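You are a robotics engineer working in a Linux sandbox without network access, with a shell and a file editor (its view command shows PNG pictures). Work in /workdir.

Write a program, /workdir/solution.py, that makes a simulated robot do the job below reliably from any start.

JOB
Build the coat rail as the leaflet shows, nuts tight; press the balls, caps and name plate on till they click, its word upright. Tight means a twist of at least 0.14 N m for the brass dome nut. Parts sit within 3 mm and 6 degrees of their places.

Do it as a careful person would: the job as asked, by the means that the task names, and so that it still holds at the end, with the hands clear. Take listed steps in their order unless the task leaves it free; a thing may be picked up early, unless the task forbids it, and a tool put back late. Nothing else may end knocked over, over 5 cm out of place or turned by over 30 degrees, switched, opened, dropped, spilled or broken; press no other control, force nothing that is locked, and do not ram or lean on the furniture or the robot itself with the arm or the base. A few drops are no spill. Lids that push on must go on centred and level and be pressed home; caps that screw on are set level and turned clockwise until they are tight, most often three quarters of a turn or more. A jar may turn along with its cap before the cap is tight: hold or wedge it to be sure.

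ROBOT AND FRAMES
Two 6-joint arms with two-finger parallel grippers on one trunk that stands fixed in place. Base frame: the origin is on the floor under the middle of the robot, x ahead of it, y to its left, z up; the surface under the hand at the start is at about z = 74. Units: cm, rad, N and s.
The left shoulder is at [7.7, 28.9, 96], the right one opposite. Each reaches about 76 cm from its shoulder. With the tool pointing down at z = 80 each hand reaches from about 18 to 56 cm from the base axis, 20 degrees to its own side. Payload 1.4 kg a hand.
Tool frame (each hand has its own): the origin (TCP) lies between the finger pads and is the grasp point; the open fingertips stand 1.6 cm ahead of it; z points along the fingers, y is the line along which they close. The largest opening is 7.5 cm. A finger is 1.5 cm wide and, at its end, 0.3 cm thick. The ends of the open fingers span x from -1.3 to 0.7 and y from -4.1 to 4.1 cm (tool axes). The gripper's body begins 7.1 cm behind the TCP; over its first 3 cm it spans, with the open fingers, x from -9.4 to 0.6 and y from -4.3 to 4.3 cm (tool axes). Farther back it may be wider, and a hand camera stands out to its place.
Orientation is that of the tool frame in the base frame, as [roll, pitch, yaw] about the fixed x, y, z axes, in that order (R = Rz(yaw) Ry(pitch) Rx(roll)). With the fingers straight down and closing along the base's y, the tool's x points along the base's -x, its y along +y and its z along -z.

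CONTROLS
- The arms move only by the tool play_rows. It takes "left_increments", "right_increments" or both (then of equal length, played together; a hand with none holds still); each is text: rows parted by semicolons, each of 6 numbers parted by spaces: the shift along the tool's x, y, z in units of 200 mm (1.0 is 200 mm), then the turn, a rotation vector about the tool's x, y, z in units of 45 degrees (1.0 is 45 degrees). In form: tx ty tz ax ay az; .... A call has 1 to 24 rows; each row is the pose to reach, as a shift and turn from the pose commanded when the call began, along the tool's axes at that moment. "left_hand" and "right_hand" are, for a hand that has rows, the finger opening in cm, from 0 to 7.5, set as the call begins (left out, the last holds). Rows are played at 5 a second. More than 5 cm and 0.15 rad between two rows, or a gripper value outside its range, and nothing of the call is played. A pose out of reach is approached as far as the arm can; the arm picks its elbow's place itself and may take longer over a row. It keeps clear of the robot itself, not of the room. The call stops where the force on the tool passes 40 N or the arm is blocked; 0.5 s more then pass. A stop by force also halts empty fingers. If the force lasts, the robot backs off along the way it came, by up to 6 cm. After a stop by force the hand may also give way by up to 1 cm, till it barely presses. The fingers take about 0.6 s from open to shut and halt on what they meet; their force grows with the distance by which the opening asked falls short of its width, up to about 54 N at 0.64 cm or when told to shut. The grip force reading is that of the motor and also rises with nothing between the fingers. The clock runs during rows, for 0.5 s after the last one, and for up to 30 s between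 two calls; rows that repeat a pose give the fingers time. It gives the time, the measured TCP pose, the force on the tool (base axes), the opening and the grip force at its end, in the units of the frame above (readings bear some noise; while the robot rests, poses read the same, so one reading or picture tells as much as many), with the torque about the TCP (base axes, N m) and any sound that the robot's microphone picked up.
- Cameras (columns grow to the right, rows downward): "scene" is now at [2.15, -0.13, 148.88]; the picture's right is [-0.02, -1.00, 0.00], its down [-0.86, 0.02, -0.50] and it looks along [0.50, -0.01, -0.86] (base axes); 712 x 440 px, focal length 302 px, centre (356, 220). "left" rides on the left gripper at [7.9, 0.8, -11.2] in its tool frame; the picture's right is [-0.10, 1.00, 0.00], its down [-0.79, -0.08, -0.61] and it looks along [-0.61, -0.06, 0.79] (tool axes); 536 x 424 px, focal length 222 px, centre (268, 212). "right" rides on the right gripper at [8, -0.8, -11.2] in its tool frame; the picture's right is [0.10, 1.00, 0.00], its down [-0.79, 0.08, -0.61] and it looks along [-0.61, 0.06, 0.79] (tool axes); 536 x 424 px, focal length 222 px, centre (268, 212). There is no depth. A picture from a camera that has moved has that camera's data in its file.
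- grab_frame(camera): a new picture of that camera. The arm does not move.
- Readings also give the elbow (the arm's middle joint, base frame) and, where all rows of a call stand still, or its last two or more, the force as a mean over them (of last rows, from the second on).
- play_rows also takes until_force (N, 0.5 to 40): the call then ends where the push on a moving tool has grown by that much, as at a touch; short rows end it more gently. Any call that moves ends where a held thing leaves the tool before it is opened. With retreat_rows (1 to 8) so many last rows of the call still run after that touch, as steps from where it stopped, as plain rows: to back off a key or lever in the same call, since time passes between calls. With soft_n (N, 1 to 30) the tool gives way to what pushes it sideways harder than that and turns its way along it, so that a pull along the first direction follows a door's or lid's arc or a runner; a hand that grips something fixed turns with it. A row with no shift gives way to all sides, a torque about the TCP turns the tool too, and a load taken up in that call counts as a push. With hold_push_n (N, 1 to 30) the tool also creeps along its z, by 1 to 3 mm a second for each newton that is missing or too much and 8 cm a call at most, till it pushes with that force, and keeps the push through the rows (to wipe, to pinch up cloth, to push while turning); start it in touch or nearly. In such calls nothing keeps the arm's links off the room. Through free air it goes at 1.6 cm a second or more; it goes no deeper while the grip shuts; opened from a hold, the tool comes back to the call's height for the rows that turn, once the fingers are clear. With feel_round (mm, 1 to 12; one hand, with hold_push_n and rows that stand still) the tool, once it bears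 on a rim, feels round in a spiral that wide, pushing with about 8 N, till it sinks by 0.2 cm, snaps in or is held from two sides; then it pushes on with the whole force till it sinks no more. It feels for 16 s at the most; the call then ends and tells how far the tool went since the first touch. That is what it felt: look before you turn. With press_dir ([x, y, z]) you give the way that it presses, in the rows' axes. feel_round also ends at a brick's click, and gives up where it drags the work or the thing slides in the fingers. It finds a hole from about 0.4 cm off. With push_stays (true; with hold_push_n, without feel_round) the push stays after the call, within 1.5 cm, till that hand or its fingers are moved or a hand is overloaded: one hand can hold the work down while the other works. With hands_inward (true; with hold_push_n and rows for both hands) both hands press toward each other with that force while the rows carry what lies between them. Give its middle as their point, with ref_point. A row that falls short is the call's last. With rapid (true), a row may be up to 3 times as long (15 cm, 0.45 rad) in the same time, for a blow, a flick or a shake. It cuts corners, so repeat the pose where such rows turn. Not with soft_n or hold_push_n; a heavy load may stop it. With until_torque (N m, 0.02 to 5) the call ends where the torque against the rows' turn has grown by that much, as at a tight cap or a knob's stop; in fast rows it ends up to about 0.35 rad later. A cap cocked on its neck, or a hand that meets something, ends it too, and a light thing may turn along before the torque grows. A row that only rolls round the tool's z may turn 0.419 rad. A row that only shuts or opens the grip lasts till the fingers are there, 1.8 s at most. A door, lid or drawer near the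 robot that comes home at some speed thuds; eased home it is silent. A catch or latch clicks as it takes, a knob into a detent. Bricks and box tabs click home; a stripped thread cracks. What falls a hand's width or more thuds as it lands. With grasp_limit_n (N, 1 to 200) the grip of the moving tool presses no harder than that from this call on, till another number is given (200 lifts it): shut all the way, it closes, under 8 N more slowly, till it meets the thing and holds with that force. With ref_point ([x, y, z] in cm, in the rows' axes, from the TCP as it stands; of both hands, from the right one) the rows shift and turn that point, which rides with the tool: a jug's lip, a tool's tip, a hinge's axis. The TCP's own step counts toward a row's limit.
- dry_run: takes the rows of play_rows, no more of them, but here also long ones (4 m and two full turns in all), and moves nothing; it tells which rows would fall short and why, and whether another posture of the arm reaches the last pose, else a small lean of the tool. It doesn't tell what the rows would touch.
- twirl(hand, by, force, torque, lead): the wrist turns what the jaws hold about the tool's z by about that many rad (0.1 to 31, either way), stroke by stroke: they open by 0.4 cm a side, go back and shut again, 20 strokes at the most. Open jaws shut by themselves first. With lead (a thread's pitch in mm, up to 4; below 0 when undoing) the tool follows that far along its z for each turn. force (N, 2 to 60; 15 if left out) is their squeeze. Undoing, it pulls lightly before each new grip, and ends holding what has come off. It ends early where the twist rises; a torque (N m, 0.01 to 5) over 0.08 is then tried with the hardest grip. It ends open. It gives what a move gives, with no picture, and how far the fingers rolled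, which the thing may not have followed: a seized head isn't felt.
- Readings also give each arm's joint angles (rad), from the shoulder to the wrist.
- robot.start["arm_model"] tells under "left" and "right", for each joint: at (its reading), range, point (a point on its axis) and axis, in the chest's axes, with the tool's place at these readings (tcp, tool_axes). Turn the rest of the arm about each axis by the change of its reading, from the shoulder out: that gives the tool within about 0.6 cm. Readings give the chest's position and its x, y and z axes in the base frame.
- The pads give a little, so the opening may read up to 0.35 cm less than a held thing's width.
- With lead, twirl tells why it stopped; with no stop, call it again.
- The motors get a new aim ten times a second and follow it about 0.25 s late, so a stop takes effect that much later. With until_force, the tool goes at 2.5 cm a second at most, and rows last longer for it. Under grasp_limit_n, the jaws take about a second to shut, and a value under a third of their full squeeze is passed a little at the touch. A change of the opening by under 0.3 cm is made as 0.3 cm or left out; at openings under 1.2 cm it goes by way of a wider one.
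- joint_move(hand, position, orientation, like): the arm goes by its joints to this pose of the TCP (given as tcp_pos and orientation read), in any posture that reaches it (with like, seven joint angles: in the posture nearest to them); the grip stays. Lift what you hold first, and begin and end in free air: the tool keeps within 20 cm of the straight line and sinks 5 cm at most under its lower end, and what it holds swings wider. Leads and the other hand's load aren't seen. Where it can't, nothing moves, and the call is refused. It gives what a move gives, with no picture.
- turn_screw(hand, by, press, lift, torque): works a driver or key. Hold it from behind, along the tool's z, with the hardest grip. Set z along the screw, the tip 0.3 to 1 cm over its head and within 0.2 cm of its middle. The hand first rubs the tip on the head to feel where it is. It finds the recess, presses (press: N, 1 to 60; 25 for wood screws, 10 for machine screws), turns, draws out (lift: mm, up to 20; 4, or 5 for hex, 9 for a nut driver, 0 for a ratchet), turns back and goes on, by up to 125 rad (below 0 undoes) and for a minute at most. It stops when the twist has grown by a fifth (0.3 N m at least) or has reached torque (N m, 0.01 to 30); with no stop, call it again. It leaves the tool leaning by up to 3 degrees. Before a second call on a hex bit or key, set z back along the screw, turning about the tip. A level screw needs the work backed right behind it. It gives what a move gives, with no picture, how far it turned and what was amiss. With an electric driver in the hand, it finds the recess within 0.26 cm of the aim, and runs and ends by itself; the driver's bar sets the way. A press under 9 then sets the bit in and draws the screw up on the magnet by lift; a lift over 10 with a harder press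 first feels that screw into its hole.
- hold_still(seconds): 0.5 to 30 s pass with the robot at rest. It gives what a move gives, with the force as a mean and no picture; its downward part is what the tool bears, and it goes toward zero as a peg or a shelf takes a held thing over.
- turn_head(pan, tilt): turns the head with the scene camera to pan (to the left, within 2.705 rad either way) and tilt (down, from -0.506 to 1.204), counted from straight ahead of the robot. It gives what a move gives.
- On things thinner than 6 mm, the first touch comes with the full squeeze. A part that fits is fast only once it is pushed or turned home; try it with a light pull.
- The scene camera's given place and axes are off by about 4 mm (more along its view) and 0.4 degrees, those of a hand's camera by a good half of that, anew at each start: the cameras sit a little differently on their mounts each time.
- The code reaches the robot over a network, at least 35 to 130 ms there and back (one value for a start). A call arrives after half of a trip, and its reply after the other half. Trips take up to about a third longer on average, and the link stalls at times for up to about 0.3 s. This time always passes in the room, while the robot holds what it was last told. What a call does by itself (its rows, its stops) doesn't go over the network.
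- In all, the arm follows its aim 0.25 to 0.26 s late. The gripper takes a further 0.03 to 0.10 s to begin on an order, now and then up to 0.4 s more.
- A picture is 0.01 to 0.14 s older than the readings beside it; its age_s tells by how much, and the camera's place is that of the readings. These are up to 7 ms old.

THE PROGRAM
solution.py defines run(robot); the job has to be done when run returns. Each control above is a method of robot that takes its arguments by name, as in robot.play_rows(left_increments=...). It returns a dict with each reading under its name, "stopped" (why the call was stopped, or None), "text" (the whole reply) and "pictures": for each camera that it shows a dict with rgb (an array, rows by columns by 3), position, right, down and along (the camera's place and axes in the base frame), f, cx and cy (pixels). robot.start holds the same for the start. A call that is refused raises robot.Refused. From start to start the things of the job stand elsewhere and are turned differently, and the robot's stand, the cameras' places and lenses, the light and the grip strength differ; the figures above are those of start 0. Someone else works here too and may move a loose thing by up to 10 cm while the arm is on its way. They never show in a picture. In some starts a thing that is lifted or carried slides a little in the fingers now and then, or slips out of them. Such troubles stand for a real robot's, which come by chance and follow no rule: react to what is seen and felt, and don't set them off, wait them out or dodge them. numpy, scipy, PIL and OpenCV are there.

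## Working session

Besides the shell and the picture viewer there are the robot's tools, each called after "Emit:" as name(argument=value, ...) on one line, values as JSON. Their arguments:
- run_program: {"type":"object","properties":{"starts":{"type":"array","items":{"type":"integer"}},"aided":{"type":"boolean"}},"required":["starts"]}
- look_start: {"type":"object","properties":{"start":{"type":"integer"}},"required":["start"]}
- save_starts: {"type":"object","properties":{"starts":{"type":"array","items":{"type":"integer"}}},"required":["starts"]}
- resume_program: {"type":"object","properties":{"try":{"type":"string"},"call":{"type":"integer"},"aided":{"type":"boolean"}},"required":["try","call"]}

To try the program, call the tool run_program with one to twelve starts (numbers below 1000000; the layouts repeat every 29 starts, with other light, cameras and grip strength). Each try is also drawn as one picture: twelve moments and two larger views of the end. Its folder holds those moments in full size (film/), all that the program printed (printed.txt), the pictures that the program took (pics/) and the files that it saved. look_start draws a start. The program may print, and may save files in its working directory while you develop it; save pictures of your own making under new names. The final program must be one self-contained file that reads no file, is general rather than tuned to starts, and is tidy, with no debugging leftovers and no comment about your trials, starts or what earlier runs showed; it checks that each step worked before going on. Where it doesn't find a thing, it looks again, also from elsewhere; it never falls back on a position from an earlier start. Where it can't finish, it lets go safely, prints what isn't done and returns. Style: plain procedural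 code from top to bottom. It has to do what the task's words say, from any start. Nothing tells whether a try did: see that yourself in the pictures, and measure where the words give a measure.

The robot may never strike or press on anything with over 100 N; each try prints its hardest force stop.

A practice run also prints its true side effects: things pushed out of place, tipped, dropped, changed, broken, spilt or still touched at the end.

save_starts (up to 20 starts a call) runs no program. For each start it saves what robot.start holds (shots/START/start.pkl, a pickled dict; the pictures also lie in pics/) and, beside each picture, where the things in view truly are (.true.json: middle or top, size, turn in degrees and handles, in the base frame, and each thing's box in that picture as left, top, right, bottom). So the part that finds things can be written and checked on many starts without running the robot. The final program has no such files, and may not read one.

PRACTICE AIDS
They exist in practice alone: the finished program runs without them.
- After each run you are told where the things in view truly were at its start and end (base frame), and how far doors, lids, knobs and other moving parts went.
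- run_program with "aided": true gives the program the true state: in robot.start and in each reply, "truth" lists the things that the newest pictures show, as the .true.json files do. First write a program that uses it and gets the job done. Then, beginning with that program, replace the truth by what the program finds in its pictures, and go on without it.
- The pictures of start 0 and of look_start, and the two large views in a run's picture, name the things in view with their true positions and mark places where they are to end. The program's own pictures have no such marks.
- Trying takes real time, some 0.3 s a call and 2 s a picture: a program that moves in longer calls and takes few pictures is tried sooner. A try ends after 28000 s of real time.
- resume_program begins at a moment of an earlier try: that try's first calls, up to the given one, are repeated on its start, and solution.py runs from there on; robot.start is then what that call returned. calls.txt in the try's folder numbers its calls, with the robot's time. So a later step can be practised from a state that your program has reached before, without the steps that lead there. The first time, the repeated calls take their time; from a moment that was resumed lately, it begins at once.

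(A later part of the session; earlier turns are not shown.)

View /workdir/v/a.png

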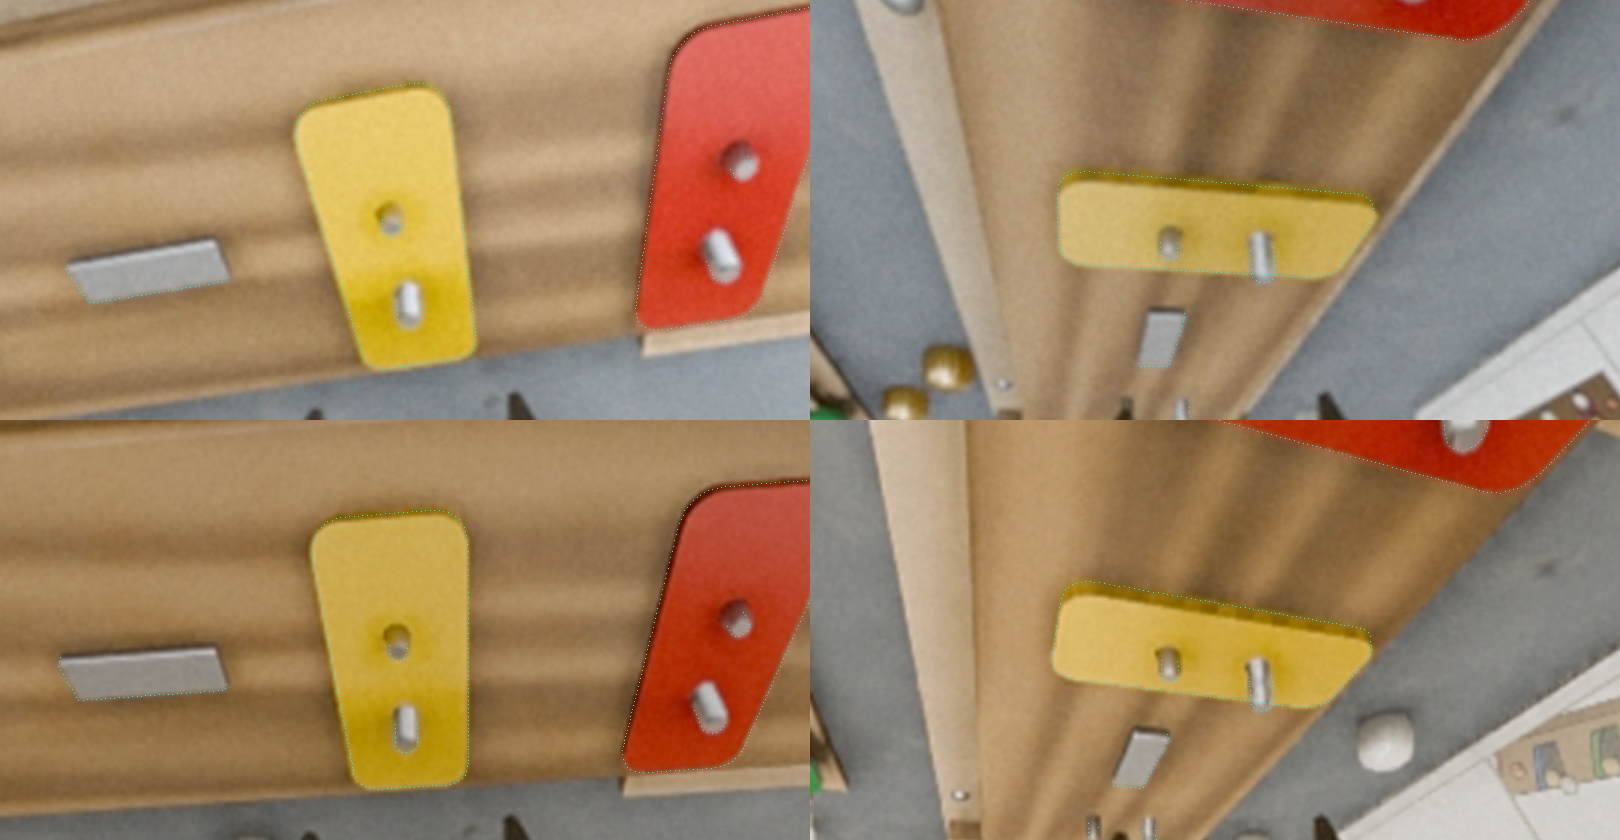

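```bash
cd /workdir; ls dev; wc -l dev/m*.py
```

```text
big0.pkl
build.sh
crops.py
d_head.py
dv.py
e1.py
e2.py
e3.py
e4.py
e5.py
e6.py
fit.py
k0.py
lib.py
m1_base.py
m1b_shapes.py
m2_vision.py
m3_calib.py
m4_colour.py
m5_fit.py
m6_scene.py
m7_space.py
m8_examine.py
m90_plan.py
m91_handle.py
m92_seat.py
m93_run.py
ortho.py
pba.py
sfm.py
shp.py
sv.py
t1.py
t10.py
t11.py
t12.py
t13.py
t14.py
t15.py
t16.py
t17.py
t18.py
t2.py
t3.py
t4.py
t5.py
t6.py
t7.py
t8.py
t9.py
x0.py
x1.py
x2.py
x3.py
x4.py
x5.py
y1.py
y2.py
y3.py
y4.py
  277 dev/m1_base.py
   81 dev/m1b_shapes.py
   69 dev/m2_vision.py
  152 dev/m3_calib.py
   43 dev/m4_colour.py
  113 dev/m5_fit.py
  217 dev/m6_scene.py
  222 dev/m7_space.py
  126 dev/m8_examine.py
  185 dev/m90_plan.py
  177 dev/m91_handle.py
  124 dev/m92_seat.py
   29 dev/m93_run.py
 1815 total
```

```bash
cd /workdir/dev; cat m1_base.py m1b_shapes.py
```

```text
"""Builds the coat rail: back plates, hooks, nuts, balls, caps and name plate.

The arms' readings are off by millimetres and degrees, so the program first
calibrates both arms from their own cameras.  Every part is then found with
the head camera, measured with a hand camera just before it is taken, turned
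upright on the table where need be, fitted by feel and checked by sight.
Lengths are in cm, angles in rad, forces in N.
"""
from types import SimpleNamespace

import cv2
import numpy as np
from scipy import sparse
from scipy.optimize import least_squares, minimize
from scipy.spatial.transform import Rotation

cv2.setNumThreads(1)

# Everything that the program knows about the robot and the table.
W = SimpleNamespace()

TABLE = 74.0
UP = np.array([0.0, 0.0, 1.0])
SIDE = {"left": 1, "right": -1}


class Trouble(Exception):
    """A step did not work."""


# ---------------------------------------------------------------- geometry

def rot(axis, angle):
    """Rotation matrices about a coordinate axis."""
    angle = np.asarray(angle, float)
    i, j = (axis + 1) % 3, (axis + 2) % 3
    m = np.zeros(angle.shape + (3, 3))
    m[..., axis, axis] = 1
    m[..., i, i] = m[..., j, j] = np.cos(angle)
    m[..., j, i] = np.sin(angle)
    m[..., i, j] = -m[..., j, i]
    return m


def turn(vector):
    return Rotation.from_rotvec(vector).as_matrix()


def turn_of(matrix):
    return Rotation.from_matrix(matrix).as_rotvec()


def pose(position=(0, 0, 0), axes=np.eye(3)):
    """4 x 4 poses from positions and axes (either may be a stack)."""
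    position, axes = np.asarray(position, float), np.asarray(axes, float)
    t = np.zeros(np.broadcast_shapes(position.shape[:-1], axes.shape[:-2]) + (4, 4))
    t[..., :3, :3], t[..., :3, 3], t[..., 3, 3] = axes, position, 1
    return t


def inverse(t):
    axes = np.swapaxes(t[..., :3, :3], -1, -2)
    return pose(-(axes @ t[..., :3, 3:])[..., 0], axes)


def apply(t, points):
    """Points of a pose's own frame, in the outer frame."""
    points = np.asarray(points, float)
    if points.ndim == 1:
        return t[..., :3, :3] @ points + t[..., :3, 3]
    return points @ np.swapaxes(t[..., :3, :3], -1, -2) + t[..., None, :3, 3]


def shifted(t, by):
    """A pose moved along the base axes."""
    return pose(t[..., :3, 3] + by, t[..., :3, :3])


def unit(v):
    return v / (np.linalg.norm(v, axis=-1, keepdims=True) + 1e-12)


def wrap(angle):
    return (angle + np.pi) % (2 * np.pi) - np.pi


def yaw_of(t):
    return np.arctan2(t[..., 1, 0], t[..., 0, 0])


def pointing(yaw, pitch=0.0, lean=0.0):
    """Tool axes: fingers down, facing yaw, pitched that way and leant sideways."""
    return rot(2, yaw) @ rot(1, -np.asarray(pitch)) @ rot(0, lean) @ np.diag([-1.0, 1, -1])


# -------------------------------------------------------------- kinematics
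# Joints: azimuth, shoulder, elbow, wrist pitch, wrist lean, wrist roll.

UPPER_ARM, FOREARM, WRIST, HAND = 26.4, np.array([-6, 0, 24.5]), 7.4, np.array([4.4, 0, 16.63])
LOWEST = np.array([-2.4, -0.7, 0.4, -1.5, -1.2, -2.0])
HIGHEST = np.array([2.4, 1.9, 2.5, 1.5, 1.2, 2.0])
# Where a hand's camera sits in the tool frame, before calibration.
MOUNT = {"left": pose([7.95, 0.78, -11.21], turn([-0.4965, -0.548, 1.6012])),
         "right": pose([7.95, -0.78, -11.21], turn([-0.533, -0.4838, 1.415]))}


def arm_base(hand):
    return np.array([6.0, 30.0 * SIDE[hand], 96.0])


def forward(hand, q):
    axes = rot(2, q[..., 0])
    p = arm_base(hand) + axes @ [2.0, 0, 0]
    for joint, link in ((1, UPPER_ARM * UP), (2, FOREARM), (3, WRIST * UP)):
        axes = axes @ rot(1, q[..., joint])
        p = p + axes @ link
    axes = axes @ rot(0, q[..., 4]) @ rot(2, q[..., 5])
    return pose(p + axes @ HAND, axes)


def backward(hand, t):
    """Joint angles for tool poses; the elbow reads 0 where they are out of reach."""
    w = apply(t, -HAND) - arm_base(hand)
    azimuth = np.arctan2(w[..., 1], w[..., 0])
    m = rot(2, -azimuth) @ t[..., :3, :3]
    pitch = np.arctan2(m[..., 0, 2], m[..., 2, 2]) % (2 * np.pi)
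    x = np.hypot(w[..., 0], w[..., 1]) - 2 - WRIST * np.sin(pitch)
    z = w[..., 2] - WRIST * np.cos(pitch)
    fore = np.linalg.norm(FOREARM)
    cosine = (x * x + z * z - UPPER_ARM ** 2 - fore ** 2) / (2 * UPPER_ARM * fore)
    bend = np.arccos(np.clip(cosine, -1, 1))
    shoulder = np.arctan2(x, z) - np.arctan2(fore * np.sin(bend), UPPER_ARM + fore * np.cos(bend))
    elbow = bend + np.arctan2(-FOREARM[0], FOREARM[2])
    return np.stack([azimuth, shoulder, np.where(cosine < 1, elbow, 0), pitch - shoulder - elbow,
                     -np.arcsin(np.clip(m[..., 1, 2], -1, 1)),
                     np.arctan2(m[..., 1, 0], m[..., 1, 1])], -1)


def sag(q):
    """How far the links hang beyond their motors under their own weight."""
    upper, fore, wrist = np.moveaxis(np.cumsum(q[..., 1:4], -1), -1, 0)
    ahead = (rot(1, wrist) @ rot(0, q[..., 4]))[..., 2]
    load4 = 0.73 * np.sin(wrist) + 0.71 * ahead[..., 0]
    load3 = load4 + 4.57 * np.sin(fore) - 1.12 * np.cos(fore)
    load = np.stack([0 * upper, load3 + 7.75 * np.sin(upper), load3, load4,
                     -0.71 * ahead[..., 1] * np.cos(wrist), 0 * upper], -1)
    return np.radians(load * [0, 0.04, 0.045, 0.31, 0.57, 0]
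                      + np.tanh(20 * load) * [0, 0.18, 0.08, 0.105, 0.055, 0])


def footing(hand, errors):
    """How an arm's base is out of place.

    An arm's errors are 6 joint offsets, the shift and turn of its camera, and
    the shift and tilt of its base."""
    return pose(arm_base(hand) + errors[12:15], rot(0, errors[15]) @ rot(1, errors[16] - 0.008)) @ pose(-arm_base(hand))


def true_pose(hand, q, errors=None):
    """The tool's true pose at these motor angles."""
    errors = W.errors[hand] if errors is None else errors
    return footing(hand, errors) @ forward(hand, q + errors[:6] + sag(q))


def mount(hand, errors=None):
    errors = W.errors[hand] if errors is None else errors
    return shifted(MOUNT[hand] @ pose(axes=turn(errors[9:12])), errors[6:9])


def motors_for(hand, t):
    q = backward(hand, inverse(footing(hand, W.errors[hand])) @ t) - W.errors[hand][:6]
    return q - sag(q)


def joint_room(q):
    """The least distance of the joints from their ends; below 0 is out of reach."""
    return np.minimum(q - LOWEST, HIGHEST - q).min(-1)


def read_pose(hand):
    axes = Rotation.from_euler("xyz", W.reply[hand + "_orientation"]).as_matrix()
    return pose(W.reply[hand + "_tcp_pos"], axes)


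def motors(hand):
    return backward(hand, read_pose(hand))


def tool(hand):
    return true_pose(hand, motors(hand))


def force(hand):
    return np.array(W.reply[hand + "_contact_force"], float)


def gap(hand):
    return W.reply[hand + "_finger_gap"]


# ------------------------------------------------------------------ motion

def steps_between(poses):
    """Shift and turn from each pose of a path to the next."""
    shift = np.linalg.norm(np.diff(poses[:, :3, 3], axis=0), axis=1)
    return shift, Rotation.from_matrix((inverse(poses[:-1]) @ poses[1:])[:, :3, :3]).magnitude()


def line(start, end, step=1.0, swing=0.1):
    """Poses on the straight way from one to the other, without the first."""
    shift, spin = end[:3, 3] - start[:3, 3], turn_of(end[:3, :3] @ start[:3, :3].T)
    n = int(max(np.linalg.norm(shift) / step, np.linalg.norm(spin) / swing) + 0.999) or 1
    part = np.arange(1, n + 1)[:, None] / n
    return pose(start[:3, 3] + part * shift, turn(part * spin) @ start[:3, :3])


def play(hand, path, opening=None, free=True, **options):
    """Plays true tool poses as rows.  Returns whether all of them were played.

    W.aim holds the pose that the motors were last told.  After a move through
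    free air it is drawn toward the reading, so that repeating a pose closes in
    on it."""
    rows = forward(hand, motors_for(hand, np.asarray(path)))
    shift, spin = steps_between(np.concatenate([W.aim[hand][None], rows]))
    most = 0.44 if options.get("rapid") else 0.145
    if shift.max() > 4.8 or spin.max() > most:
        ends = zip([W.aim[hand]] + list(rows), rows)
        rows = np.concatenate([line(a, b, 4.8, most) for a, b in ends])
    if opening is not None:
        options[hand + "_hand"] = float(np.clip(opening, 0, 7.5))
    for first in range(0, len(rows), 24):
        batch = rows[first:first + 24]
        local = inverse(W.aim[hand]) @ batch
        numbers = np.c_[local[:, :3, 3] / 20, turn_of(local[:, :3, :3]) / (np.pi / 4)]
        options[hand + "_increments"] = ";".join(" ".join("%.5f" % x for x in row) for row in numbers)
        W.reply = W.robot.play_rows(**options)
        options.pop(hand + "_hand", None)
        if W.reply["stopped"] or "out of reach" in W.reply["text"]:
            W.aim[hand] = read_pose(hand)
            return False
        W.aim[hand] = batch[-1]
    if free:
        reading = read_pose(hand)
        spin = turn_of(reading[:3, :3] @ W.aim[hand][:3, :3].T)
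        W.aim[hand] = pose((W.aim[hand][:3, 3] + reading[:3, 3]) / 2, turn(spin / 2) @ W.aim[hand][:3, :3])
    return True


def aimed(hand):
    """The true pose that the hand was last sent to."""
    return true_pose(hand, backward(hand, W.aim[hand]))


def settle(hand, target, within=0.06, point=(0, 0, 0), tries=6):
    """Repeats a pose in free air till a point of the tool rests that near its place."""
    for _ in range(tries):
        if np.linalg.norm((apply(tool(hand), point) - apply(target, point)) * [1, 1, 0.6]) < within:
            break
        play(hand, [target])


def parking(hand):
    """A pose that leaves the head's view free.  A wall stands close on the right."""
    yaw, out = (1.6, 32) if hand == "left" else (-0.45, 22)
    return pose(arm_base(hand) + rot(2, yaw) @ [out, 0, 2], pointing(yaw, 0.1))


def begin(robot):
    W.robot, W.reply = robot, robot.start
    W.errors = {hand: np.zeros(17) for hand in SIDE}
    W.aim = {hand: read_pose(hand) for hand in SIDE}
    W.head_error = np.zeros(6)
    W.parts, W.fitted, W.held, W.working = [], [], None, None
    # What was taken for a part from afar, but was none.
    W.mirages = []
    # After a mishap, choices are varied at random by this whim.
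    W.rng, W.whim = np.random.default_rng(0), 0.0


# ------------------------------------------------------------------ shapes
# A shape is a list of convex pieces, each given by its corners.

def lathe(profile, at=(0, 0, 0), n=20):
    """A round piece from its (radius, height) profile."""
    around = np.linspace(0, 2 * np.pi, n, endpoint=False)
    return np.array([(r * np.cos(a), r * np.sin(a), z) for r, z in profile for a in around]) + at


def slab(half_x, half_y, low, high, radius=0.0, at=(0, 0, 0)):
    """A box whose upright edges are rounded."""
    corner = lathe([(radius, low), (radius, high)], n=16 if radius else 1)
    return np.concatenate([corner + [sx * (half_x - radius), sy * (half_y - radius), 0]
                           for sx in (1, -1) for sy in (1, -1)]) + at


def tube(spine, radius):
    """Pieces of a round rod that bends in the xz plane."""
    spine = np.asarray(spine, float)
    along = np.gradient(spine, axis=0)
    rings = [lathe([(radius, 0)], n=12) @ rot(1, np.arctan2(d[0], d[2])).T + p for p, d in zip(spine, along)]
    return [np.r_[a, b] for a, b in zip(rings, rings[1:])]


# A finger, level by level from its tip: z, least x, thickness.  Its other edge runs along FINGER_EDGE.
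FINGER = np.array([[1.6, -0.9, 0.2], [1.2, -1.3, 0.27], [0, -2.2, 0.5], [-1.2, -3.2, 0.9], [-2.6, -4.5, 1.5],
                   [-3.8, -6.0, 2.2], [-4.8, -8.0, 2.8], [-5.5, -9.4, 3.3], [-7.0, -9.4, 3.3]])
FINGER_EDGE = 0.7


def finger_shape(opening):
    levels = [np.array([(x, opening / 2 + y, z) for x in (least, FINGER_EDGE) for y in (0, thick)])
              for z, least, thick in FINGER]
    return [np.r_[a, b] * [1, side, 1] for a, b in zip(levels, levels[1:]) for side in (1, -1)]


# Every part's frame has its origin on the underside, and in the finished rail
# the rail's axes: x away from the robot, y along the rail, z up.
HOOK_TIP = np.array([-4.28, 0, 6.0])
HOOK_SPINE = [(-4.05, 0, 0.58), (-4.85, 0, 0.58), (-5.46, 0, 0.85), (-6.04, 0, 1.6), (-6.23, 0, 2.5),
              (-6.0, 0, 3.4), (-5.38, 0, 4.1), (-4.58, 0, 4.8), (-4.28, 0, 5.45)]
HOOK_PIN = lathe([(0.25, 0), (0.25, 0.75)], HOOK_TIP)
SHAPES = {
    "plate": [slab(3.88, 1.68, 0, 0.4, 0.65)],
    "hook": [slab(3.24, 0.9, 0, 0.43, 0.55, (-1.75, 0, 0)), *tube(HOOK_SPINE, 0.46),
             lathe([(0.46, -0.6), (0.6, -0.15), (0.6, 0)], HOOK_TIP)],
    "nut": [lathe([(1.06, 0), (1.06, 1.07), (0.84, 1.4), (0.27, 1.7)])],
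    "ball": [lathe([(0.62, 0), (1.1, 0.43), (1.1, 1.35), (0.9, 1.72), (0.45, 2.0)])],
    "cap": [lathe([(1.03, 0), (1.03, 0.88), (0.78, 1.15)])],
    "name": [slab(1.3, 2.77, 0, 1.0)]}
ROUND = ("nut", "ball", "cap")
MIDDLE = {kind: (np.concatenate(shape).min(0) + np.concatenate(shape).max(0)) / 2 for kind, shape in SHAPES.items()}
# The ways in which a part lies still, the upright one first.
RESTS = {"plate": [np.eye(3)],
         "hook": [np.eye(3), rot(0, 1.65), rot(0, -1.65)],
         "name": [np.eye(3), rot(1, np.pi), rot(1, np.pi / 2), rot(1, -np.pi / 2)],
         **{kind: [np.eye(3), rot(1, np.pi / 2), rot(1, -np.pi / 2), rot(1, np.pi)] for kind in ROUND}}

# The frames of the fixtures lie in the middle of their tops.
RAIL_TOP, STATIONS, STUD_X, PIN_X, SCREWS = 76.6, (14.5, 6.5, -6.5, -14.5), 1.7, -0.7, (19.25, -19.25)
STUD = lathe([(0.27, 0), (0.27, 1.42), (0.19, 1.52)])
PIN = lathe([(0.21, 0), (0.21, 0.76), (0.13, 0.86)])
SCREW = lathe([(0.48, 0), (0.48, 0.34)])
CLIP = slab(0.55, 1.94, 0, 0.24)
STEEL = ([STUD + [STUD_X, y, 0] for y in STATIONS] + [PIN + [PIN_X, y, 0] for y in STATIONS]
         + [SCREW + [0, y, 0] for y in SCREWS] + [CLIP])
# Half sizes of the table top, the rail's jig, the plates' rack and the caps' peg board.
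TOP, JIG, RACK, BOARD = (41.5, 80.0), (6.7, 23.0), (4.0, 14.7), (10.65, 8.05)
FIXTURES = {
    "table": [slab(*TOP, -9, 0), slab(90, 5, -9, 90, at=(0, -85.5, 0))],
    "rail": [slab(5, 21.15, -3, 0), slab(*JIG, -3, -2), slab(4, 22.8, -3, -0.6),
             *(slab(6.7, 3.5, -3, -0.6, at=(0, y, 0)) for y in (16.9, -16.9)), *STEEL],
    "rack": [slab(*RACK, -1, 0), *(slab(0.38, 14.5, -1, 0.9, at=(x, 0, 0)) for x in (2.45, -2.45))],
    "board": [slab(*BOARD, -1, 0), *(slab(0.6, 0.6, -1, 1.0, at=(5.35 * x, 5.35 * y, 0))
                                     for x in (-1.5, -0.5, 0.5, 1.5) for y in (-1, 0, 1))]}
# The leaflet leans back from its lower edge.
SHEET = np.array([[0, 21, 0], [0, -21, 0], [14.85, -21, 25.7], [14.85, 21, 25.7]])
# The platform that the arms stand on, and the robot's trunk, in the base frame.
BODY = [slab(18, 44, 60, 89.5, at=(-2, 0, 0)), slab(16, 44, 60, 110, at=(-3, 0, 0))]
```

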